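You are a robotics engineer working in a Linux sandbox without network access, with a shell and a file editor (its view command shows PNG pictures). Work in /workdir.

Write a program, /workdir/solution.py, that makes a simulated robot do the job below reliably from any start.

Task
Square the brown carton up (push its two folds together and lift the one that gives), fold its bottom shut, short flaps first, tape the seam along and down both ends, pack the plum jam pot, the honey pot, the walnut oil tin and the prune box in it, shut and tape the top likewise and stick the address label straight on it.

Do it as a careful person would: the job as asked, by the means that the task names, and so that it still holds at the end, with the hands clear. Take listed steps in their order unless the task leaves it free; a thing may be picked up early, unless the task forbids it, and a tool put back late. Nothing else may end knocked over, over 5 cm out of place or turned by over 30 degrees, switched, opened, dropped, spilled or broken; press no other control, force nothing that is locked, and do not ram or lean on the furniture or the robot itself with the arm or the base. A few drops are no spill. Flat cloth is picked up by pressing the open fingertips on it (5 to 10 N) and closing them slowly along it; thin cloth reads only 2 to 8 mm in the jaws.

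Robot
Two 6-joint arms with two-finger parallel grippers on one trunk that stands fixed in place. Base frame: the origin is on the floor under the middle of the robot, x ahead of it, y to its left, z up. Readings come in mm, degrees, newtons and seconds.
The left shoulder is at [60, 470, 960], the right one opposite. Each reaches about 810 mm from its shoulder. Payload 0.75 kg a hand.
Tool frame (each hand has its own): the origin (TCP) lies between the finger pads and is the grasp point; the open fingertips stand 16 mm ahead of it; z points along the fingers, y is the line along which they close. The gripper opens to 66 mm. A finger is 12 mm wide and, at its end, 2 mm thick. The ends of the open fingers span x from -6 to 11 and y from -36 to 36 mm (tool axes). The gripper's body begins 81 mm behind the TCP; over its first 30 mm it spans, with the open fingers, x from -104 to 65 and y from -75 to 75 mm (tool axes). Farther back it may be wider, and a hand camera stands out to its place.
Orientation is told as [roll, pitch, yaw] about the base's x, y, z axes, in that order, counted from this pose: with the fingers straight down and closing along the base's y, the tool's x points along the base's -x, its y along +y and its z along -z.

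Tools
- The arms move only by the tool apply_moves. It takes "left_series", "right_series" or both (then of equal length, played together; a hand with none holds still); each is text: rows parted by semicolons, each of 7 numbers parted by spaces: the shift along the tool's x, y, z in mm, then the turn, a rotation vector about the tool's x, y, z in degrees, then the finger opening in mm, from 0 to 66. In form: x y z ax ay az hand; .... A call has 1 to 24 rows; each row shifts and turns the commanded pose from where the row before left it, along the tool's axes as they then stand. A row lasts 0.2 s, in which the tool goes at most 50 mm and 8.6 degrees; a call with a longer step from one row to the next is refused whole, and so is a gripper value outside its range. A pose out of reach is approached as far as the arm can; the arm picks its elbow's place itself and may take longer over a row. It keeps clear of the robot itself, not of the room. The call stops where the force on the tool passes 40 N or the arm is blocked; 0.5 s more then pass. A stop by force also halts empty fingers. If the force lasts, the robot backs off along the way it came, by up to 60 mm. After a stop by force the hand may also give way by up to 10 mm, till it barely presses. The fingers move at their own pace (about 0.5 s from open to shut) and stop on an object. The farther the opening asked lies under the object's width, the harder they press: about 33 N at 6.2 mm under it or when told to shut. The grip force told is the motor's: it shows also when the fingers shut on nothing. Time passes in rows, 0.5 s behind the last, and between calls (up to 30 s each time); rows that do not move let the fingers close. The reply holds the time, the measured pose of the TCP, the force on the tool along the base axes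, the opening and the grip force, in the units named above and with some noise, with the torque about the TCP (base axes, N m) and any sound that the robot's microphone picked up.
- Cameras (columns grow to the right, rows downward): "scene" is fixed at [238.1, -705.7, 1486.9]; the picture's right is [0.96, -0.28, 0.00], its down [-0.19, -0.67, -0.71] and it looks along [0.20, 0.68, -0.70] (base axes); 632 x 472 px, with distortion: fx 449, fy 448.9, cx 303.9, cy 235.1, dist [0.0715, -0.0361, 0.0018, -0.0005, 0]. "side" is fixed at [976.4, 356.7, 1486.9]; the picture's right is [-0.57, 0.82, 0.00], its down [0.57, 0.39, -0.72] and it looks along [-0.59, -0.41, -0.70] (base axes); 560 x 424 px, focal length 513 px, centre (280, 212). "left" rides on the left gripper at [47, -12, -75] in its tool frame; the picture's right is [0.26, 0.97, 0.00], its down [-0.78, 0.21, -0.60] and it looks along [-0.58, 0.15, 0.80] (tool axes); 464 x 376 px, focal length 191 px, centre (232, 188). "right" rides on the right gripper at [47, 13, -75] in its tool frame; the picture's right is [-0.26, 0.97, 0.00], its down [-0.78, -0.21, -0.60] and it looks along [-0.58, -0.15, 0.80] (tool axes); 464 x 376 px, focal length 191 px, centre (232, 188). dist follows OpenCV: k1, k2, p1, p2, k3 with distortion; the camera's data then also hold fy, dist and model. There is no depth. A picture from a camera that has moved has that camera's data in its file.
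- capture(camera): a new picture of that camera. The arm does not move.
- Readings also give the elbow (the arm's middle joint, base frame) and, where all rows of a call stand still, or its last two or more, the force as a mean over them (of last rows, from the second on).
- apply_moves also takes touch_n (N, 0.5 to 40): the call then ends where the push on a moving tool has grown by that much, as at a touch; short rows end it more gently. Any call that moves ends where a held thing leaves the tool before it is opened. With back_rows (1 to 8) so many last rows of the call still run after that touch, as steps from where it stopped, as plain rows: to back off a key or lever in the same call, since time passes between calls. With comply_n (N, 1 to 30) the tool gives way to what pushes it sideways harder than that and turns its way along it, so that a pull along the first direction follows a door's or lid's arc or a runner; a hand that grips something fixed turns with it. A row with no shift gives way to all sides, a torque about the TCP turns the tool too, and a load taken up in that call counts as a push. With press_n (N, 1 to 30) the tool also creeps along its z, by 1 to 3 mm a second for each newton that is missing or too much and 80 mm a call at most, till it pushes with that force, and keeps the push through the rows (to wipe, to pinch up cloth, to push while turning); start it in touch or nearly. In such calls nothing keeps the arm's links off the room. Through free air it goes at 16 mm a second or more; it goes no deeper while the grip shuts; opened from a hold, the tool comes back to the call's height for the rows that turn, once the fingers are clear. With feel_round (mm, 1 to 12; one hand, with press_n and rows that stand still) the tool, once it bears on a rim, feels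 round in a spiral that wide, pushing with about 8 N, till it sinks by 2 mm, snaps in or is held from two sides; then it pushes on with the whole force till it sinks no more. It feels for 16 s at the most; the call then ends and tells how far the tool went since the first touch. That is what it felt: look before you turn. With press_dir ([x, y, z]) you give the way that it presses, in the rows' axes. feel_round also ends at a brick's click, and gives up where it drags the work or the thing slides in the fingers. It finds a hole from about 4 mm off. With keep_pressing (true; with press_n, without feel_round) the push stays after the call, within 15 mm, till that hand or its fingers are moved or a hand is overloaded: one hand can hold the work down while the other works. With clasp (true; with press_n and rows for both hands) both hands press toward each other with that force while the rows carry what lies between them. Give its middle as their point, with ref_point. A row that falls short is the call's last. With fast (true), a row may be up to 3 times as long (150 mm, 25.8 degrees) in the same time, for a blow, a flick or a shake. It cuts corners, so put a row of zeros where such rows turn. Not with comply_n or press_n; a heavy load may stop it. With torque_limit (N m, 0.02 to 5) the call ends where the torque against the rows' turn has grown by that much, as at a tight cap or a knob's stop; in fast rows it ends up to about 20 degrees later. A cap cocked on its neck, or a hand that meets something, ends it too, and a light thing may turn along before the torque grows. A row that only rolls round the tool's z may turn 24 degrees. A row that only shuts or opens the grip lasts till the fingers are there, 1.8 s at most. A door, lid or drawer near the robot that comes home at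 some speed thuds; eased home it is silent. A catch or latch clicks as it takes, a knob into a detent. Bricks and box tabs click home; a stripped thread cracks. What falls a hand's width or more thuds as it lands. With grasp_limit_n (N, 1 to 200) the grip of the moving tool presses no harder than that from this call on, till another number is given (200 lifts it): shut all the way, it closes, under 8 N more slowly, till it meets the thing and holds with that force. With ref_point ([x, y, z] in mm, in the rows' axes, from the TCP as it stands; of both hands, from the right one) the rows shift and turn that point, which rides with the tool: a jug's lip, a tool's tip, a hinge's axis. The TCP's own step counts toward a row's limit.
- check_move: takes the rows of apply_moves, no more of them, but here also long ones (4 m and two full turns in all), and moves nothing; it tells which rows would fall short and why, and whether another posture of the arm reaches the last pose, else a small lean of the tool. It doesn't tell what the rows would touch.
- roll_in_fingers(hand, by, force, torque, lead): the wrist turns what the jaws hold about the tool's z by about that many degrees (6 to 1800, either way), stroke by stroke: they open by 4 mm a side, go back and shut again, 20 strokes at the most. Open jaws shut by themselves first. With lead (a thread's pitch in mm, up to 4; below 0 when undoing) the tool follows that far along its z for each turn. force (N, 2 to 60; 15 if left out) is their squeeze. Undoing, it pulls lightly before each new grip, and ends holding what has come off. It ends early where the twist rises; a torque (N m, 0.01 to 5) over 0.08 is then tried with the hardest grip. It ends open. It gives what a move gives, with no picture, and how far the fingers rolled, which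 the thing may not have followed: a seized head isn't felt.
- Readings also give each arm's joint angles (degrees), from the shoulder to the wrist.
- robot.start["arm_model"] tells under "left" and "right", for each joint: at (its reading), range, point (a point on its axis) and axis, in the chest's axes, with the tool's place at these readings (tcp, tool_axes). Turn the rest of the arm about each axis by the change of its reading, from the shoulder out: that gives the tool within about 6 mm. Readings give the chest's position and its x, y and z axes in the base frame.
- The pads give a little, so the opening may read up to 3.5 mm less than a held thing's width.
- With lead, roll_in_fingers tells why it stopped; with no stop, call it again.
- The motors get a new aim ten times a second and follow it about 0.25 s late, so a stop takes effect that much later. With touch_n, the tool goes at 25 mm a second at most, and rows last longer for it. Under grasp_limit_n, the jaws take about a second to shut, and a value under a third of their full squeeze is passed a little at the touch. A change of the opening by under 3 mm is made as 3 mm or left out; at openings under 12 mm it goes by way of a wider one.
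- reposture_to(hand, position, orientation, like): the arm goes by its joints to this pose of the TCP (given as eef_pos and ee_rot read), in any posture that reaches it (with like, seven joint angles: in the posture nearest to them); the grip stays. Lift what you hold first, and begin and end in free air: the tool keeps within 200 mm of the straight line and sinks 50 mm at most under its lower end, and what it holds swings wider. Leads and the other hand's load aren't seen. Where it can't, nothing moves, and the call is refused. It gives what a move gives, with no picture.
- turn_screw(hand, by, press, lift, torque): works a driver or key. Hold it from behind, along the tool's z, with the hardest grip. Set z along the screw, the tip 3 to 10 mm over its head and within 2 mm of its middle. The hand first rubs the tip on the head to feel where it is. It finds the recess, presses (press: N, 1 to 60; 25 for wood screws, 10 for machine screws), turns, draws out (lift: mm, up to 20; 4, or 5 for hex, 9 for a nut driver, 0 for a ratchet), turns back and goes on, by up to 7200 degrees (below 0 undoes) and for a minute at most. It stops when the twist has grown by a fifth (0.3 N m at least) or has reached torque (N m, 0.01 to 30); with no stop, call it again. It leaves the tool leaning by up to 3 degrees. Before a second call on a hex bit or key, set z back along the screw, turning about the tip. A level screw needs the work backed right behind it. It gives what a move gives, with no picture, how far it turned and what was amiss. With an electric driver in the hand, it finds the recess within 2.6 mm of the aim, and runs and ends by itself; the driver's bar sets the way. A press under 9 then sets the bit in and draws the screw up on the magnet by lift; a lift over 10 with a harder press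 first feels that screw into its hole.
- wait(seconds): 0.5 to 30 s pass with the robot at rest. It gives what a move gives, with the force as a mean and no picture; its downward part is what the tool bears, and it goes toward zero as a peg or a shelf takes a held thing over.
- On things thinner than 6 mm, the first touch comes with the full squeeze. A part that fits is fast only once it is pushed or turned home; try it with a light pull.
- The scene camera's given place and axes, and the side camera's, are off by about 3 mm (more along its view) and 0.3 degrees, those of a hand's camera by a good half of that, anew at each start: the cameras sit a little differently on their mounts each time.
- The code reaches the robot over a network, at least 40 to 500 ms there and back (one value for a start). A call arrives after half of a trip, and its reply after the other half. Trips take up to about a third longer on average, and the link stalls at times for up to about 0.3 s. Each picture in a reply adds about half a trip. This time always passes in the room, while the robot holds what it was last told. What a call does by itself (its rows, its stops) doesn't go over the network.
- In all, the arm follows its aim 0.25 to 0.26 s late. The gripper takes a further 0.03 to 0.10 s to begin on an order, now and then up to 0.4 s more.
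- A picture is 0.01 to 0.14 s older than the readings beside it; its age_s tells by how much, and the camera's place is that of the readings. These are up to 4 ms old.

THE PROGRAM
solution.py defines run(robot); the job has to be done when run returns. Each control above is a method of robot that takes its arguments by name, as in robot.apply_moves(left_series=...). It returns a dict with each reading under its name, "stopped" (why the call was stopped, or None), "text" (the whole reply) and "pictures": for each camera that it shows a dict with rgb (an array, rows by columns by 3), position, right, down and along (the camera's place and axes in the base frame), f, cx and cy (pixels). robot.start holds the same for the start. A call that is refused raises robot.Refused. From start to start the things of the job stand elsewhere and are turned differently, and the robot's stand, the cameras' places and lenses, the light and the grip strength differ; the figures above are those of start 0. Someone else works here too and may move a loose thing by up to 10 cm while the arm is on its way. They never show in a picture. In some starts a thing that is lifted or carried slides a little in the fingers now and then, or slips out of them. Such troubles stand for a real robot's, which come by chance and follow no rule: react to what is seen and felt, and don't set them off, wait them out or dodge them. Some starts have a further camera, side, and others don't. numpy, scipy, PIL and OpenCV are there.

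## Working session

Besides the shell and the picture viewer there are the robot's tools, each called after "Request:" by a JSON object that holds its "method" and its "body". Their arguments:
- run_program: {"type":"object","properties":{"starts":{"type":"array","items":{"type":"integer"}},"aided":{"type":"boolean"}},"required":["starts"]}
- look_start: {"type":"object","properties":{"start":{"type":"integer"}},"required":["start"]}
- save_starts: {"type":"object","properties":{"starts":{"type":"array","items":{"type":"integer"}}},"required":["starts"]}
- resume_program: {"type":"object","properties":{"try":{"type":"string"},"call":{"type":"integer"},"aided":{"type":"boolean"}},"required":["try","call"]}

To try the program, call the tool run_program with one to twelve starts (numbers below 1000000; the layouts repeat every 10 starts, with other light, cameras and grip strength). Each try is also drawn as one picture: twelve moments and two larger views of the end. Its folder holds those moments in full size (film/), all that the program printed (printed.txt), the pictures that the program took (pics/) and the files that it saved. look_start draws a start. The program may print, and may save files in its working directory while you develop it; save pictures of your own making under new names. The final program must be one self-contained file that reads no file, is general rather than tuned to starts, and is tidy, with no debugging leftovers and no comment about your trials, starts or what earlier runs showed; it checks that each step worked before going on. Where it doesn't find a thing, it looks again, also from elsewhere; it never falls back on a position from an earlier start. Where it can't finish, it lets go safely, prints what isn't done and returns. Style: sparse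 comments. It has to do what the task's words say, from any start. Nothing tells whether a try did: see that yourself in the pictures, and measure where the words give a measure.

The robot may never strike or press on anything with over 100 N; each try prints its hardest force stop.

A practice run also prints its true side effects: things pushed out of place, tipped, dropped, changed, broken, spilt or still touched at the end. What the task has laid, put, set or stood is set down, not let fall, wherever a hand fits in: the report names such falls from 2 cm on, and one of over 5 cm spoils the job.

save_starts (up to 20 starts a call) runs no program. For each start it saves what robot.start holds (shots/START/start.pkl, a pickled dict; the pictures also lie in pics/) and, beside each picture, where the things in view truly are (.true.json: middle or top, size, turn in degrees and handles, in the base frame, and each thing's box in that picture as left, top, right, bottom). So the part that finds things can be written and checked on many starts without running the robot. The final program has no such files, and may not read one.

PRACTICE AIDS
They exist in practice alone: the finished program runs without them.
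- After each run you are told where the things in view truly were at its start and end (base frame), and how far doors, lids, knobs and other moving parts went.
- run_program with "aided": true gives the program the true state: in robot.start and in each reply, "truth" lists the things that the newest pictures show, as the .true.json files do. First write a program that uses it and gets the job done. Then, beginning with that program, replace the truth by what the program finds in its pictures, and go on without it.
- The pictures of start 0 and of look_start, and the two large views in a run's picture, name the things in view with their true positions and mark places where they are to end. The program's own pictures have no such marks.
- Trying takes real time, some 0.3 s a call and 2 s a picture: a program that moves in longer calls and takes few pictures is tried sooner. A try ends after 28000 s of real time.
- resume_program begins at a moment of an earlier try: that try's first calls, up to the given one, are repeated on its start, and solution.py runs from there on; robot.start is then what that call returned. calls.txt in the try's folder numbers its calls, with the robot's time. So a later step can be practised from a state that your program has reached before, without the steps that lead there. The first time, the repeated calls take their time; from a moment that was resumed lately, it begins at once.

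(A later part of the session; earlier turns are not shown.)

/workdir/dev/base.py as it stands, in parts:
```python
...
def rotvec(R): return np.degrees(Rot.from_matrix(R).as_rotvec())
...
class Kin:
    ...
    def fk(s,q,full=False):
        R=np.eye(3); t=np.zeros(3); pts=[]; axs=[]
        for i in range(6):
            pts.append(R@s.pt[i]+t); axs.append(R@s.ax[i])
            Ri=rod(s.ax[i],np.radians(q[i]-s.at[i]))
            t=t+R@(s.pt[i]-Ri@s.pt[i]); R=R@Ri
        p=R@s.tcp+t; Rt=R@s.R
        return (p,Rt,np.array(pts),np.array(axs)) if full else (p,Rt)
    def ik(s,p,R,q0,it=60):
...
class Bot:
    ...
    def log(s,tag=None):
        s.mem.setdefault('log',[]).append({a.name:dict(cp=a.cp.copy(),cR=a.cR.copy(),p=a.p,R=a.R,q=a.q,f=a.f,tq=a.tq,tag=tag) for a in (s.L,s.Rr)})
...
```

Request:
{"method": "run_program", "body": {"starts": [3,14]}}

```text
start 3: the program ran to its end; ended at 249 s after 187 calls; force stops 0; side effects: none; picture: runs/012_start3/film.png
truly, at the start (base frame, mm): brown carton middle [473.0, 35.0, 742.0], turned -90.0 degrees; plum jam pot middle [407.0, 255.0, 771.0], turned -152.0 degrees; brown carton inside top [428.0, 35.0, 818.0], turned -90.0 degrees; honey pot middle [384.0, 364.0, 771.0], turned 133.0 degrees; walnut oil tin middle [505.0, 248.0, 770.0], turned 145.0 degrees; prune box middle [498.0, 345.0, 760.0], turned 54.0 degrees; address label middle [410.0, -340.0, 815.0], turned -90.0 degrees; brown carton back bottom flap middle [384.0, -115.0, 751.0], turned to 0.0 degrees (shut 90.0, open 0.0); brown carton left bottom flap middle [388.0, 70.0, 748.0], turned to 0.0 degrees (shut 90.0, open 0.0); brown carton right bottom flap middle [388.0, -150.0, 744.0], turned to -0.0 degrees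 (shut 90.0, open 0.0); brown carton front bottom flap middle [384.0, 35.0, 742.0], turned to 0.0 degrees (shut 90.0, open 0.0); brown carton left wall middle [473.0, 70.0, 748.0], turned to 2.0 degrees (shut 90.0, open 0.0); brown carton back wall middle [473.0, -115.0, 751.0], turned to 178.0 degrees (shut 90.0, open 0.0); brown carton right wall middle [473.0, -150.0, 744.0], turned to 2.0 degrees (shut 90.0, open 0.0); brown carton left top flap middle [558.0, 70.0, 748.0], turned to 0.0 degrees (shut 90.0, open 0.0); red tape gun middle [677.0, 211.0, 769.0], turned -90.0 degrees
truly, at the end (base frame, mm): plum jam pot middle [407.0, 255.0, 771.0], turned -152.0 degrees; brown carton inside top [428.0, 35.0, 818.0], turned -90.0 degrees; honey pot middle [384.0, 364.0, 771.0], turned 133.0 degrees; walnut oil tin middle [505.0, 248.0, 770.0], turned 145.0 degrees; prune box middle [498.0, 345.0, 760.0], turned 54.0 degrees; address label middle [410.0, -340.0, 815.0], turned -90.0 degrees; wide iron stand middle [405.0, -525.0, 770.0], turned -90.0 degrees; label feeder middle [436.0, -340.0, 777.0], turned -90.0 degrees; spirit burner middle [380.0, -635.0, 762.0], turned -90.0 degrees; lavender basket middle [470.0, -632.0, 769.0], turned -90.0 degrees; copper boiler middle [605.0, -525.0, 778.0], turned -90.0 degrees; brown carton right bottom flap middle [388.0, -150.0, 744.0], turned to -0.0 degrees (shut 90.0, open 0.0); checked napkin middle [554.0, 655.0, 744.0], its own corners [[523.0, 707.0, 741.0], [403.0, 478.0, 749.0], [592.0, 722.0, 741.0], [720.0, 801.0, 741.0]], 65% lying open
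truly, parts that move: brown carton back bottom flap turns from 90 (shut) to 0 (open) degrees: 0 at the start, 0 to 0 on the way, 0 at the end; brown carton left bottom flap turns from 90 (shut) to 0 (open) degrees: 0 at the start, 0 to 0 on the way, 0 at the end; brown carton right bottom flap turns from 90 (shut) to 0 (open) degrees: -0 at the start, -0 to -0 on the way, -0 at the end; brown carton front bottom flap turns from 90 (shut) to 0 (open) degrees: 0 at the start, 0 to 0 on the way, 0 at the end; brown carton left wall turns from 90 (shut) to 0 (open) degrees: 2 at the start, 2 to 2 on the way, 2 at the end; brown carton back wall turns from 90 (shut) to 0 (open) degrees: 178 at the start, 178 to 178 on the way, 178 at the end; brown carton right wall turns from 90 (shut) to 0 (open) degrees: 2 at the start, 2 to 2 on the way, 2 at the end; brown carton left top flap turns from 90 (shut) to 0 (open) degrees: 0 at the start, 0 to 0 on the way, 0 at the end
MARK end 187

start 14: the program ran to its end; ended at 284 s after 187 calls; force stops 0; side effects: none; picture: runs/012_start14/film.png
truly, at the start (base frame, mm): plum jam pot middle [413.0, 262.0, 771.0], turned 138.0 degrees; brown carton inside top [428.0, 35.0, 818.0], turned -90.0 degrees; honey pot middle [371.0, 371.0, 771.0], turned 111.0 degrees; walnut oil tin middle [539.0, 235.0, 770.0], turned -114.0 degrees; prune box middle [555.0, 368.0, 760.0], turned -115.0 degrees; address label middle [410.0, -340.0, 815.0], turned -90.0 degrees; brown carton back bottom flap middle [384.0, -115.0, 751.0], turned to 0.0 degrees (shut 90.0, open 0.0); brown carton front bottom flap middle [384.0, 35.0, 742.0], turned to 0.0 degrees (shut 90.0, open 0.0); brown carton left bottom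 flap middle [388.0, 70.0, 748.0], turned to 0.0 degrees (shut 90.0, open 0.0); brown carton right bottom flap middle [388.0, -150.0, 744.0], turned to -0.0 degrees (shut 90.0, open 0.0); brown carton back wall middle [473.0, -115.0, 751.0], turned to 178.0 degrees (shut 90.0, open 0.0); brown carton left wall middle [473.0, 70.0, 748.0], turned to 2.0 degrees (shut 90.0, open 0.0); brown carton right wall middle [473.0, -150.0, 744.0], turned to 2.0 degrees (shut 90.0, open 0.0); brown carton back top flap middle [562.0, -115.0, 751.0], turned to 0.0 degrees (shut 90.0, open 0.0); brown carton front top flap middle [562.0, 35.0, 742.0], turned to 0.0 degrees (shut 90.0, open 0.0); brown carton left top flap middle [558.0, 70.0, 748.0], turned to 0.0 degrees (shut 90.0, open 0.0)
truly, at the end (base frame, mm): plum jam pot middle [413.0, 262.0, 771.0], turned 138.0 degrees; brown carton inside top [428.0, 35.0, 818.0], turned -90.0 degrees; honey pot middle [371.0, 371.0, 771.0], turned 111.0 degrees; walnut oil tin middle [539.0, 235.0, 770.0], turned -114.0 degrees; prune box middle [555.0, 368.0, 760.0], turned -115.0 degrees; address label middle [410.0, -340.0, 815.0], turned -90.0 degrees; wide iron stand middle [405.0, -525.0, 770.0], turned -90.0 degrees; label feeder middle [436.0, -340.0, 777.0], turned -90.0 degrees; spirit burner middle [380.0, -635.0, 762.0], turned -90.0 degrees; lavender basket middle [470.0, -632.0, 769.0], turned -90.0 degrees; copper boiler middle [605.0, -525.0, 778.0], turned -90.0 degrees; brown carton right bottom flap middle [388.0, -150.0, 744.0], turned to -0.0 degrees (shut 90.0, open 0.0); checked napkin middle [554.0, 655.0, 744.0], its own corners [[523.0, 707.0, 741.0], [403.0, 478.0, 749.0], [592.0, 722.0, 741.0], [720.0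, 801.0, 741.0]], 65% lying open
truly, parts that move: brown carton back bottom flap turns from 90 (shut) to 0 (open) degrees: 0 at the start, 0 to 0 on the way, 0 at the end; brown carton front bottom flap turns from 90 (shut) to 0 (open) degrees: 0 at the start, 0 to 0 on the way, 0 at the end; brown carton left bottom flap turns from 90 (shut) to 0 (open) degrees: 0 at the start, 0 to 0 on the way, 0 at the end; brown carton right bottom flap turns from 90 (shut) to 0 (open) degrees: -0 at the start, -0 to -0 on the way, -0 at the end; brown carton back wall turns from 90 (shut) to 0 (open) degrees: 178 at the start, 178 to 178 on the way, 178 at the end; brown carton left wall turns from 90 (shut) to 0 (open) degrees: 2 at the start, 2 to 2 on the way, 2 at the end; brown carton right wall turns from 90 (shut) to 0 (open) degrees: 2 at the start, 2 to 2 on the way, 2 at the end; brown carton back top flap turns from 90 (shut) to 0 (open) degrees: 0 at the start, 0 to 0 on the way, 0 at the end
MARK end 187
```

```bash
cd /workdir; ls; ls runs; cat dev/base.py
```

```text
dev
pics
runs
shots
solution.py
src
start0
tmp
002_start3
003_start3
004_start3
005_start3
006_start3
007_start3
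008_start1
009_start1
010_start1
011_start3
012_start14
012_start3
import numpy as np, pickle, cv2, json, os
from scipy.spatial.transform import Rotation as Rot
np.set_printoptions(precision=1, suppress=True, linewidth=200)
DOWN = np.diag([-1., 1., -1.])
X, Y, Z = np.eye(3)
def V(*a): return np.array(a, float)
def unit(v): v=np.asarray(v,float); return v/np.linalg.norm(v)
def rot(axis, deg): return Rot.from_rotvec(unit(axis)*np.radians(deg)).as_matrix()
def rotvec(R): return np.degrees(Rot.from_matrix(R).as_rotvec())
def from_rotvec(v): return Rot.from_rotvec(np.radians(v)).as_matrix()
def from_rpy(a): return Rot.from_euler('xyz', a, degrees=True).as_matrix() @ DOWN
def to_rpy(R): return Rot.from_matrix(R @ DOWN).as_euler('xyz', degrees=True)
def frame(z, x=None, y=None):
    z = unit(z)
    if x is not None:
        x = unit(np.asarray(x,float) - z*np.dot(x, z)); y = np.cross(z, x)
    else:
        y = unit(np.asarray(y,float) - z*np.dot(y, z)); x = np.cross(y, z)
    return np.column_stack([x, y, z])
def az_el(az, el):
    a,e=np.radians([az,el]); return V(np.cos(a)*np.cos(e), np.sin(a)*np.cos(e), np.sin(e))
def rod(a, t):
    K=np.array([[0,-a[2],a[1]],[a[2],0,-a[0]],[-a[1],a[0],0]])
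    return np.eye(3)+np.sin(t)*K+(1-np.cos(t))*K@K
J6=[0,1,3,4,5,6]
class Kin:
    def __init__(s, m, chest=(0,0,960)):
        s.at=np.array(m['at'])[J6]; s.rng=np.array(m['range'])[J6]
        s.pt=np.array(m['point'])[J6]+chest; s.ax=np.array([unit(a) for a in np.array(m['axis'])[J6]])
        s.tcp=np.array(m['tcp'])+chest
        u,_,vt=np.linalg.svd(np.array(m['tool_axes']).T); s.R=u@vt
    def fk(s,q,full=False):
        R=np.eye(3); t=np.zeros(3); pts=[]; axs=[]
        for i in range(6):
            pts.append(R@s.pt[i]+t); axs.append(R@s.ax[i])
            Ri=rod(s.ax[i],np.radians(q[i]-s.at[i]))
            t=t+R@(s.pt[i]-Ri@s.pt[i]); R=R@Ri
        p=R@s.tcp+t; Rt=R@s.R
        return (p,Rt,np.array(pts),np.array(axs)) if full else (p,Rt)
    def ik(s,p,R,q0,it=60):
        q=np.array(q0,float)
        for _ in range(it):
            pp,RR,pts,axs=s.fk(q,True)
            e=np.r_[p-pp, 200*np.radians(rotvec(R@RR.T))]
            if np.linalg.norm(e)<0.05: break
            J=np.vstack([np.cross(axs,pp-pts).T,200*axs.T])
            d=np.degrees(J.T@np.linalg.solve(J@J.T+25*np.eye(6),e))
            d*=min(1,20/max(1e-9,np.abs(d).max()))
            q=np.clip(q+d,s.rng[:,0],s.rng[:,1])
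        return q,np.linalg.norm(e)
class Arm:
    def __init__(s,bot,name,r,model):
        s.bot=bot; s.name=name; s.kin=Kin(model); s.read(r); s.sync(); s.grip=float(min(66,s.width))
    def read(s,r):
        n=s.name
        s.p=V(*r[n+'_eef_pos']); s.R=from_rpy(r[n+'_ee_rot']); s.q=np.array(r[n+'_joint angles'])[J6]
        s.f=V(*r.get(n+'_mean force',r[n+'_contact_force'])); s.tq=V(*r[n+'_torque']); s.width=r[n+'_grip_width']; s.gf=r[n+'_grip_force']
    def sync(s): s.cp=s.p.copy(); s.cR=s.R.copy()
    def __repr__(s): return f"{s.name[0]} p{s.p} e{s.p-s.cp} de{rotvec(s.R@s.cR.T)} f{s.f} w{s.width} q{np.round(s.q).astype(int)}"
class Bot:
    def __init__(s,robot,state=None):
        s.robot=robot; r=robot.start; s.n=0
        s.model=r['arm_model'] if state is None else state['model']
        s.L=Arm(s,'left',r,s.model['left']); s.Rr=Arm(s,'right',r,s.model['right']); s.last=r; s.mem={}
        if state:
            s.n=state['n']; s.mem=state['mem']
            for a in (s.L,s.Rr): a.cp,a.cR,a.grip=state[a.name]
    def call(s,fn,**k):
        r=getattr(s.robot,fn)(**k); s.n+=1
        if 'left_eef_pos' in r: s.L.read(r); s.Rr.read(r); s.last=r
        return r
    def log(s,tag=None):
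        s.mem.setdefault('log',[]).append({a.name:dict(cp=a.cp.copy(),cR=a.cR.copy(),p=a.p,R=a.R,q=a.q,f=a.f,tq=a.tq,tag=tag) for a in (s.L,s.Rr)})
    def mark(s,tag):
        if 'left_eef_pos' not in s.last or s.last.get('_n')!=s.n: s.call('wait',seconds=0.5)
        st=dict(model=s.model,n=s.n,mem=s.mem)
        for a in (s.L,s.Rr): st[a.name]=(a.cp,a.cR,a.grip)
        pickle.dump(st,open(f'state_{s.n}.pkl','wb')); print('MARK',tag,s.n)
    def go(s,L=None,R=None,v=30,w=7,hold=0,**kw):
        """L, R: lists of (p,R,grip) waypoints of equal length"""
        plans={a:(wp if isinstance(wp,list) else [wp]) for a,wp in ((s.L,L),(s.Rr,R)) if wp is not None}
        seq={a:[] for a in plans}; cur={a:(a.cp,a.cR,a.grip) for a in plans}
        for i in range(len(next(iter(plans.values())))):
            tg={}
            for a in plans:
                t=list(plans[a][i])+[None]*3
                tg[a]=tuple(cur[a][k] if t[k] is None else t[k] for k in range(3))
            n=max(1,*[int(np.ceil(max(np.linalg.norm(tg[a][0]-cur[a][0])/v,np.linalg.norm(rotvec(cur[a][1].T@tg[a][1]))/w)-1e-6)) for a in plans])
            for a in plans:
                p0,R0,_=cur[a]; p1,R1,g=tg[a]; rv=rotvec(R0.T@R1)
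                seq[a]+=[(p0+(p1-p0)*k/n,R0@from_rotvec(rv*k/n),g) for k in range(1,n+1)]
                cur[a]=tg[a]
        for a in plans: seq[a]+=[seq[a][-1]]*hold
        N=len(next(iter(seq.values())))
        for i in range(0,N,24):
            args={}
            for a in plans:
                rows=[]
                for p,Rm,g in seq[a][i:i+24]:
                    d=np.round(a.cR.T@(p-a.cp),2); rv=np.round(rotvec(a.cR.T@Rm),3)
                    a.cp=a.cp+a.cR@d; a.cR=a.cR@from_rotvec(rv); a.grip=g
                    rows.append(' '.join(f'{x:.3f}' for x in [*d,*rv,g]))
                args[a.name+'_series']='; '.join(rows)
            r=s.call('apply_moves',**args,**kw)
            extra=[l for l in r['text'].split('\n') if not l.startswith(('t:','left_','right_','chest')) and 'joints allow' not in l and 'stops so far' not in l]
            if extra: print('  >>',s.n,extra)
            if r['stopped']:
                print('  STOP',r['stopped'])
                for a in plans: a.sync()
                return r
        return r
    def repo(s,a,p,R,like=None):
        k={}
        if like is not None: k['like']=[float(x) for x in [like[0],like[1],0,*like[2:]]]
        r=s.call('reposture_to',hand=a.name,position=[float(x) for x in p],orientation=[float(x) for x in to_rpy(R)],**k)
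        a.cp=np.array(p,float); a.cR=R.copy()
        if r['stopped']: print('  STOP repo',r['stopped']); a.sync()
        return r
    def pic(s,cam,tag=None):
        r=s.call('capture',camera=cam); p=r['pictures'][cam]; p['truth']=r.get('truth')
        p['q']=(s.L.q.copy(),s.Rr.q.copy()); p['pose']=((s.L.p,s.L.R),(s.Rr.p,s.Rr.R))
        if tag: pickle.dump(p,open(f'{tag}.pkl','wb'))
        return p
    def truth(s,short=True):
        T={t['name'].replace('brown carton','c'):t for t in s.last.get('truth',[])}
        return T
    def show(s,tag=''):
        T=s.truth(); o=[]
        for n,t in T.items():
            if 'now' in t: o.append(''.join(w[0] for w in n.split()[1:])+f"={t['now']:.0f}")
        c=T.get('c')
        print(tag,s.n,f"t={s.last['t']}",(c['centre'],c['yaw'],c['tilt']) if c else '',' '.join(o))
CAM={'left':(V(47,-12,-75),np.array([[0.26,0.97,0],[-0.78,0.21,-0.6],[-0.58,0.15,0.8]]).T),'right':(V(47,13,-75),np.array([[-0.26,0.97,0],[-0.78,-0.21,-0.6],[-0.58,-0.15,0.8]]).T)}
def project(p,P):
    P=np.atleast_2d(P)-p['position']; x=P@p['right']; y=P@p['down']; z=P@p['along']; x=x/z; y=y/z
    if 'dist' in p:
        k1,k2,p1,p2,k3=p['dist']; r2=x*x+y*y; g=1+k1*r2+k2*r2**2+k3*r2**3
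        x,y=x*g+2*p1*x*y+p2*(r2+2*x*x), y*g+p1*(r2+2*y*y)+2*p2*x*y
    return np.c_[p['f']*x+p['cx'],p.get('fy',p['f'])*y+p['cy']]
def ray(p,uv):
    uv=np.atleast_2d(np.asarray(uv,float)); K=np.array([[p['f'],0,p['cx']],[0,p.get('fy',p['f']),p['cy']],[0,0,1]])
    n=cv2.undistortPoints(uv[:,None],K,np.asarray(p.get('dist',np.zeros(5)),float))[:,0]
    return n[:,:1]*p['right']+n[:,1:]*p['down']+p['along']
def on_z(p,uv,z):
    d=ray(p,uv); return p['position']+d*((z-p['position'][2])/d[:,2:])
def loadpic(path):
    p={k:(np.array(v) if isinstance(v,list) else v) for k,v in json.load(open(path+'.json')).items()}
    p['rgb']=cv2.imread(path+'.png')[:,:,::-1].copy(); return p
def resume(robot,run,n):
    return Bot(robot,pickle.load(open(f'/workdir/runs/{run}/state_{n}.pkl','rb')))
def cam_pose(name,pos,target,down):
    cp,cR=CAM[name]; u,_,vt=np.linalg.svd(cR); cR=u@vt
    Rc=frame(np.asarray(target,float)-pos,y=down); R=Rc@cR.T
    return np.asarray(pos,float)-R@cp,R
def tool_look(name,z,target,dist,x):
    R=frame(z,x=x); cp,cR=CAM[name]
    d=unit(R@(cR[:,2]-0.3*cR[:,1]))
    return np.asarray(target,float)-d*dist-R@cp,R
def ortho(p,z,x0,x1,y0,y1,s):
    xs=np.arange(x1,x0,-1/s); ys=np.arange(y1,y0,-1/s)
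    P=np.stack([*np.meshgrid(xs,ys,indexing='ij'),np.full((len(xs),len(ys)),z)],-1)
    uv=project(p,P.reshape(-1,3)).reshape(len(xs),len(ys),2).astype(np.float32)
    im=cv2.remap(p['rgb'][:,:,::-1].copy(),uv[...,0],uv[...,1],cv2.INTER_CUBIC)
    for x in range(int(np.ceil(x0/50)*50),x1,50): 
        cv2.line(im,(0,int((x1-x)*s)),(im.shape[1],int((x1-x)*s)),(255,255,0),1); cv2.putText(im,str(x),(2,int((x1-x)*s)-2),0,0.4,(255,255,255))
    for y in range(int(np.ceil(y0/50)*50),y1,50):
        cv2.line(im,(int((y1-y)*s),0),(int((y1-y)*s),im.shape[0]),(255,255,0),1); cv2.putText(im,str(y),(int((y1-y)*s)+2,12),0,0.4,(255,255,255))
    return im
def _box(x,y,z,st=12):
    g=[np.linspace(a,b,max(2,int(np.ceil((b-a)/st))+1)) for a,b in (x,y,z)]
    return np.stack(np.meshgrid(*g,indexing='ij'),-1).reshape(-1,3)
def hand_local(name,g):
    s=-1 if name=='left' else 1
    P=[_box((-25,25),(-75,75),(-100,-74)),_box((-40,22),(-22,22),(-200,-100),20),_box((-110,-55),(-30,30),(-140,-95)),_box((38,62),(s*12-12,s*12+12),(-90,-66))]
    for sg in (-1,1):
        for z in (16,5,-6,-17,-28,-39,-50,-62):
            k=min(1,(16-z)/62); 
            P.append(_box((-5-25*k,9+21*k),sorted([sg*(g/2+5*k),sg*(g/2+2+min(24,(16-z)*0.45))]),(z,z)))
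    return np.vstack(P)
def hand_pts(name,p,R,g): return hand_local(name,g)@R.T+p
def box_dist(P,c,size,yaw):
    Q=np.abs((P-c)@rot(Z,yaw))-np.asarray(size)/2
    return np.linalg.norm(np.maximum(Q,0),axis=1)+np.minimum(Q.max(1),0)
def tip(p,Rm,g=None): return (np.asarray(p,float)-16*Rm[:,2],Rm,g)
def settle(b,L=None,R=None,n=2,tol=1.5):
    for _ in range(n):
        k={}
        for key,a,t in (('L',b.L,L),('R',b.Rr,R)):
            if t is not None and np.linalg.norm(t[0]-a.p)>tol: k[key]=(a.cp+(t[0]-a.p),None)
        if not k: break
        b.go(**k,hold=1)
def at(p,Rm,local,g=None): return (np.asarray(p,float)-Rm@np.asarray(local,float),Rm,g)
def best_q(a,p,R,seeds=None):
    out=[]
    az=np.degrees(np.arctan2(p[1]-a.kin.pt[1][1],p[0]-60))*a.kin.ax[0][2]
    for s in seeds or [a.q,[az,20,100,0,50,0],[az,20,100,0,-50,0],[az,20,100,90,60,-90],[az,20,100,-90,60,90],[az,20,100,-90,-60,90],[az,20,100,90,-60,-90],[az,20,100,0,50,150],[az,20,100,0,50,-150]]:
        q,e=a.kin.ik(p,R,s)
        if e<1: out.append((np.abs(q-a.q).sum(),q))
    return min(out,key=lambda t:t[0])[1] if out else None
```

View /workdir/start0/pics/000_scene.png

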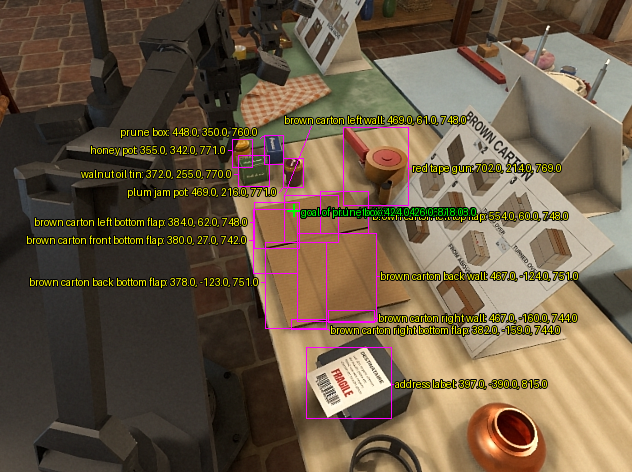

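View /workdir/start0/pics/000_side.png

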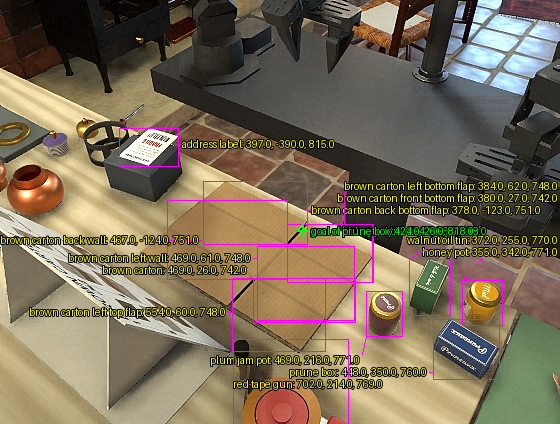

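```bash
cd /workdir; ls -la src pics dev tmp | head -60; cat solution.py; cat shots/0/pics/000_scene.true.json | head -150
```

```text
dev:
total 28
drwxr-xr-x 3 agent agent  4096 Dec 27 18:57 .
drwxr-xr-x 9 agent agent  4096 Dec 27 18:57 ..
drwxr-xr-x 2 agent agent  4096 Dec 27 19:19 __pycache__
-rw-r--r-- 1 agent agent 10907 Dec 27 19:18 base.py
-rw-r--r-- 1 agent agent  1279 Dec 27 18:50 mont.py

pics:
total 8
drwxr-xr-x 2 agent agent 4096 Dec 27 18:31 .
drwxr-xr-x 9 agent agent 4096 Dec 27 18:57 ..

src:
total 8
drwxr-xr-x 2 agent agent 4096 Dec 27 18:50 .
drwxr-xr-x 9 agent agent 4096 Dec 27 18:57 ..

tmp:
total 4648
drwxr-xr-x 2 agent agent    4096 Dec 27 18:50 .
drwxr-xr-x 9 agent agent    4096 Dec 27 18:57 ..
-rw-r--r-- 1 agent agent 2701930 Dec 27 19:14 a.png
-rw-r--r-- 1 agent agent 2041029 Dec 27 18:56 b.png
-rw-r--r-- 1 agent agent     609 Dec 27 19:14 t.py
import sys; sys.path.insert(0,'/workdir/dev')
from base import *
def run(robot):
    b=Bot(robot); L=b.L; R=b.Rr; rng=np.random.default_rng(1)
    b.pic('scene','p_scene0')
    b.go(R=(V(300,-400,1050),DOWN),v=45)
    for a,sg in ((L,1),(R,-1)):
        n=0
        while n<30:
            p=V(rng.uniform(330,560),sg*rng.uniform(-60,330),rng.uniform(930,1050))
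            z=az_el(rng.uniform(-180,180),-rng.uniform(45,90)); Rm=frame(z,x=az_el(rng.uniform(0,360),0))
            if (Rm@CAM[a.name][1][:,2])[2]>-0.45 or hand_pts(a.name,p,Rm,66)[:,0].max()>680: continue
            ok=True; q=a.q; rv=rotvec(a.cR.T@Rm)
            if np.linalg.norm(rv)>110: continue
            for k in np.linspace(0.1,1,10):
                q,e=a.kin.ik(a.cp+(p-a.cp)*k,a.cR@from_rotvec(rv*k),q)
                ok&=e<0.5 and q[4]>20 and q[2]>30 and (np.minimum(q-a.kin.rng[:,0],a.kin.rng[:,1]-q)>8).all()
            if not ok: continue
            b.go(**{a.name[0].upper():(p,Rm)},v=40,w=8); b.log('move')
            b.call('wait',seconds=1); b.log('wait')
            b.pic(a.name,f'p_{a.name}{n}'); n+=1
        b.repo(a,V(300,sg*450,1050),DOWN)
    b.pic('scene','p_scene1'); b.pic('side','p_side1')
    b.mark('end')
{"time_s": 0.0, "things": [{"name": "brown carton", "centre": [469.0, 26.0, 742.0], "size": [220.0, 101.0, 4.0], "yaw": -91.0, "tilt": 0, "foot_top_z": [740.0, 743.0]}, {"name": "plum jam pot", "centre": [469.0, 216.0, 771.0], "size": [52.0, 52.0, 62.0], "yaw": -115.0, "tilt": 0, "foot_top_z": [740.0, 802.0], "box": [283, 158, 303, 187]}, {"name": "brown carton inside", "top": [424.0, 26.0, 818.0], "size": [208.0, 138.0], "yaw": -91.0}, {"name": "honey pot", "centre": [355.0, 342.0, 771.0], "size": [52.0, 52.0, 62.0], "yaw": 12.0, "tilt": 0, "foot_top_z": [740.0, 802.0], "box": [232, 139, 252, 167]}, {"name": "walnut oil tin", "centre": [372.0, 255.0, 770.0], "size": [40.0, 70.0, 60.0], "yaw": -86.0, "tilt": 0, "foot_top_z": [740.0, 800.0], "box": [238, 155, 269, 186]}, {"name": "prune box", "centre": [448.0, 350.0, 760.0], "size": [45.0, 85.0, 40.0], "yaw": 174.0, "tilt": 0, "foot_top_z": [740.0, 780.0], "box": [264, 135, 283, 164]}, {"name":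 "address label", "centre": [397.0, -390.0, 815.0], "size": [76.0, 114.0, 0.0], "yaw": -80.0, "tilt": 0, "foot_top_z": [814.0, 816.0], "box": [306, 347, 391, 418]}, {"name": "brown carton back bottom flap", "centre": [378.0, -123.0, 751.0], "handles": [[348.0, -159.0, 751.0]], "moves": "turns", "axis": [-0.01, -1.0, 0.0], "pivot": [417.0, -124.0, 751.0], "now": 0.0, "shut_open": [90.0, 0.0], "box": [265, 242, 326, 328]}, {"name": "brown carton front bottom flap", "centre": [380.0, 27.0, 742.0], "handles": [[351.0, 63.0, 742.0]], "moves": "turns", "axis": [0.01, 1.0, 0.0], "pivot": [418.0, 26.0, 742.0], "now": 0.0, "shut_open": [90.0, 0.0], "box": [253, 209, 297, 273]}, {"name": "brown carton right bottom flap", "centre": [382.0, -159.0, 744.0], "handles": [[352.0, -134.0, 744.0]], "moves": "turns", "axis": [0.01, 1.0, -0.03], "pivot": [420.0, -159.0, 744.0], "now": -0.0, "shut_open": [90.0, 0.0], "box": [291, 319, 326, 329]}, {"name": "brown carton left bottom flap", "centre": [384.0, 62.0, 748.0], "handles": [[354.0, 38.0, 749.0]], "moves": "turns", "axis": [-0.01, -1.0, 0.03], "pivot": [422.0, 61.0, 748.0], "now": 0.0, "shut_open": [90.0, 0.0], "box": [254, 202, 299, 248]}, {"name": "brown carton back wall", "centre": [467.0, -124.0, 751.0], "moves": "turns", "axis": [-1.0, 0.01, 0.0], "pivot": [466.0, -234.0, 749.0], "now": 178.0, "shut_open": [90.0, 0.0], "box": [297, 233, 376, 321]}, {"name": "brown carton left wall", "centre": [469.0, 61.0, 748.0], "moves": "turns", "axis": [-1.0, 0.01, 0.0], "pivot": [468.0, -14.0, 749.0], "now": 2.0, "shut_open": [90.0, 0.0], "box": [284, 195, 338, 242]}, {"name": "brown carton right wall", "centre": [467.0, -160.0, 744.0], "moves": "turns", "axis": [-1.0, 0.01, 0.0], "pivot": [468.0, -84.0, 743.0], "now": 2.0, "shut_open": [90.0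, 0.0], "box": [328, 310, 374, 322]}, {"name": "red tape gun", "centre": [702.0, 214.0, 769.0], "size": [307.0, 125.0, 58.0], "yaw": -85.0, "tilt": 0, "foot_top_z": [740.0, 798.0], "handles": [[676.0, 305.0, 769.0]], "box": [343, 127, 408, 205]}, {"name": "brown carton left top flap", "centre": [554.0, 60.0, 748.0], "handles": [[584.0, 60.0, 748.0]], "moves": "turns", "axis": [0.01, 1.0, -0.03], "pivot": [516.0, 60.0, 748.0], "now": 0.0, "shut_open": [90.0, 0.0], "box": [320, 191, 368, 233]}]}
```

```bash
cd /workdir; cat > tmp/t.py <<'E'
import sys; sys.path.insert(0,'/workdir/dev')
from base import *
for run in ('012_start3','012_start14'):
    st=pickle.load(open(f'runs/{run}/state_187.pkl','rb')); log=st['mem']['log']
    for name,sl in (('left',slice(0,60)),('right',slice(60,120))):
        K=Kin(st['model'][name]); lg=[l[name] for l in log[sl]]
        prev=None; rows=[]
        for m,w in zip(lg[0::2],lg[1::2]):
            p,R=K.fk(w['q'])
            qc,e=K.ik(w['cp'],w['cR'],w['q']); qm,e=K.ik(w['p'],w['R'],w['q'])
            d=np.sign(qc-prev)*(np.abs(qc-prev)>3) if prev is not None else np.zeros(6); prev=qc
            rows.append((qc,qm-qc,d,w['p']-w['cp'],w['p']-m['p'],p-w['p'],rotvec(R@w['R'].T),w['f']))
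        qc,dq,d,ep,dr,fe,fr,f=[np.array(x) for x in zip(*rows)]
        print(run,name,'ep',ep.mean(0),ep.std(0),'drift',np.abs(dr).max(0),'fk err',np.abs(fe).max(0),np.abs(fr).max(0),'f',f.mean(0),f.std(0))
        for j in range(6):
            A=np.c_[np.ones(len(d)),d[:,j]]; ok=d[:,j]!=0; c=np.linalg.lstsq(A[ok],dq[ok,j],rcond=None)[0]
            print('  j',j,'mean %.2f dir %.2f resid %.2f'%(c[0],c[1],(A@c-dq[:,j])[ok].std()), 'sd %.2f'%dq[:,j].std())
E
python tmp/t.py
```

```text
012_start3 left ep [-0.4 -0.  -3. ] [1.5 1.4 4.2] drift [1.2 1.4 1.1] fk err [0.5 0.5 0.6] [0.1 0.1 0.1] f [-0.8  0.8 -1.4] [9.9 7.8 2.5]
  j 0 mean 0.06 dir -0.00 resid 0.13 sd 0.13
  j 1 mean 0.48 dir -0.52 resid 0.39 sd 0.64
  j 2 mean -0.16 dir -0.21 resid 0.33 sd 0.38
  j 3 mean -0.03 dir -0.14 resid 0.25 sd 0.27
  j 4 mean 0.36 dir -0.18 resid 0.27 sd 0.32
  j 5 mean 0.00 dir -0.17 resid 0.22 sd 0.29
012_start3 right ep [-0.4  0.1 -2.4] [1.3 1.1 4.5] drift [2.  1.1 1.4] fk err [0.5 0.4 0.5] [0.1 0.1 0.1] f [-0.  -1.3 -1. ] [10.7  8.1  3. ]
  j 0 mean -0.11 dir 0.05 resid 0.14 sd 0.15
  j 1 mean 0.18 dir -0.58 resid 0.41 sd 0.71
  j 2 mean 0.23 dir -0.30 resid 0.37 sd 0.47
  j 3 mean 0.49 dir 0.01 resid 0.29 sd 0.28
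  j 4 mean -0.08 dir -0.17 resid 0.28 sd 0.32
  j 5 mean -0.25 dir -0.19 resid 0.21 sd 0.28
012_start14 left ep [ 0.1  0.1 -3.3] [1.5 1.2 4.1] drift [1.5 1.1 1.4] fk err [0.5 0.4 0.7] [0.1 0.1 0.1] f [-1.1  1.6 -1.5] [10.1  8.   2.5]
  j 0 mean -0.02 dir -0.02 resid 0.14 sd 0.14
  j 1 mean 0.55 dir -0.52 resid 0.36 sd 0.62
  j 2 mean -0.22 dir -0.26 resid 0.38 sd 0.44
  j 3 mean -0.00 dir -0.13 resid 0.24 sd 0.26
  j 4 mean 0.32 dir -0.14 resid 0.30 sd 0.35
  j 5 mean -0.07 dir -0.16 resid 0.23 sd 0.29
012_start14 right ep [ 0.1  0.7 -0.8] [1.6 1.2 4.5] drift [1.4 0.8 1.3] fk err [0.5 0.7 0.5] [0.1 0.1 0.1] f [-0.1 -1.8 -0.8] [10.8  8.2  3.2]
  j 0 mean -0.06 dir -0.00 resid 0.13 sd 0.13
  j 1 mean 0.17 dir -0.56 resid 0.44 sd 0.69
  j 2 mean -0.06 dir -0.23 resid 0.52 sd 0.56
  j 3 mean 0.39 dir 0.04 resid 0.38 sd 0.36
  j 4 mean 0.01 dir -0.07 resid 0.35 sd 0.35
  j 5 mean -0.24 dir -0.22 resid 0.28 sd 0.35
```

```bash
cd /workdir; python - <<'E'
import sys; sys.path.insert(0,'/workdir/dev')
from base import *
ims=[]
for n in ('left0','left5','left11','left17','right2','right9','right15','right22'):
    p=pickle.load(open(f'runs/012_start3/p_{n}.pkl','rb')); ims.append(p['rgb'][:,:,::-1])
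print({k:v for k,v in p.items() if k not in('rgb','truth')})
cv2.imwrite('tmp/a.png',np.vstack([np.hstack(ims[:4]),np.hstack(ims[4:])]))
E
```

```text
{'position': array([ 493.1, -139.9, 1016.7]), 'right': array([-0.7, -0.7,  0.2]), 'down': array([-0.4,  0.6,  0.7]), 'along': array([-0.6,  0.3, -0.7]), 'f': 190.6, 'cx': 232.0, 'cy': 188.0, 'age_s': 0.077, 'q': (array([  4.8, -22.1, 114.9,   0. ,  87.9,   4.8]), array([  41.4,   51.3,   30.8,    5. ,  111.7, -109.2])), 'pose': ((array([ 299.2,  449.8, 1046.5]), array([[-1., -0., -0.],
       [-0.,  1., -0.],
       [ 0.,  0., -1.]])), (array([ 439.9, -113.6,  948.8]), array([[ 0.9, -0.4, -0.2],
       [-0.5, -0.9, -0.1],
       [-0.2,  0.2, -1. ]])))}
```

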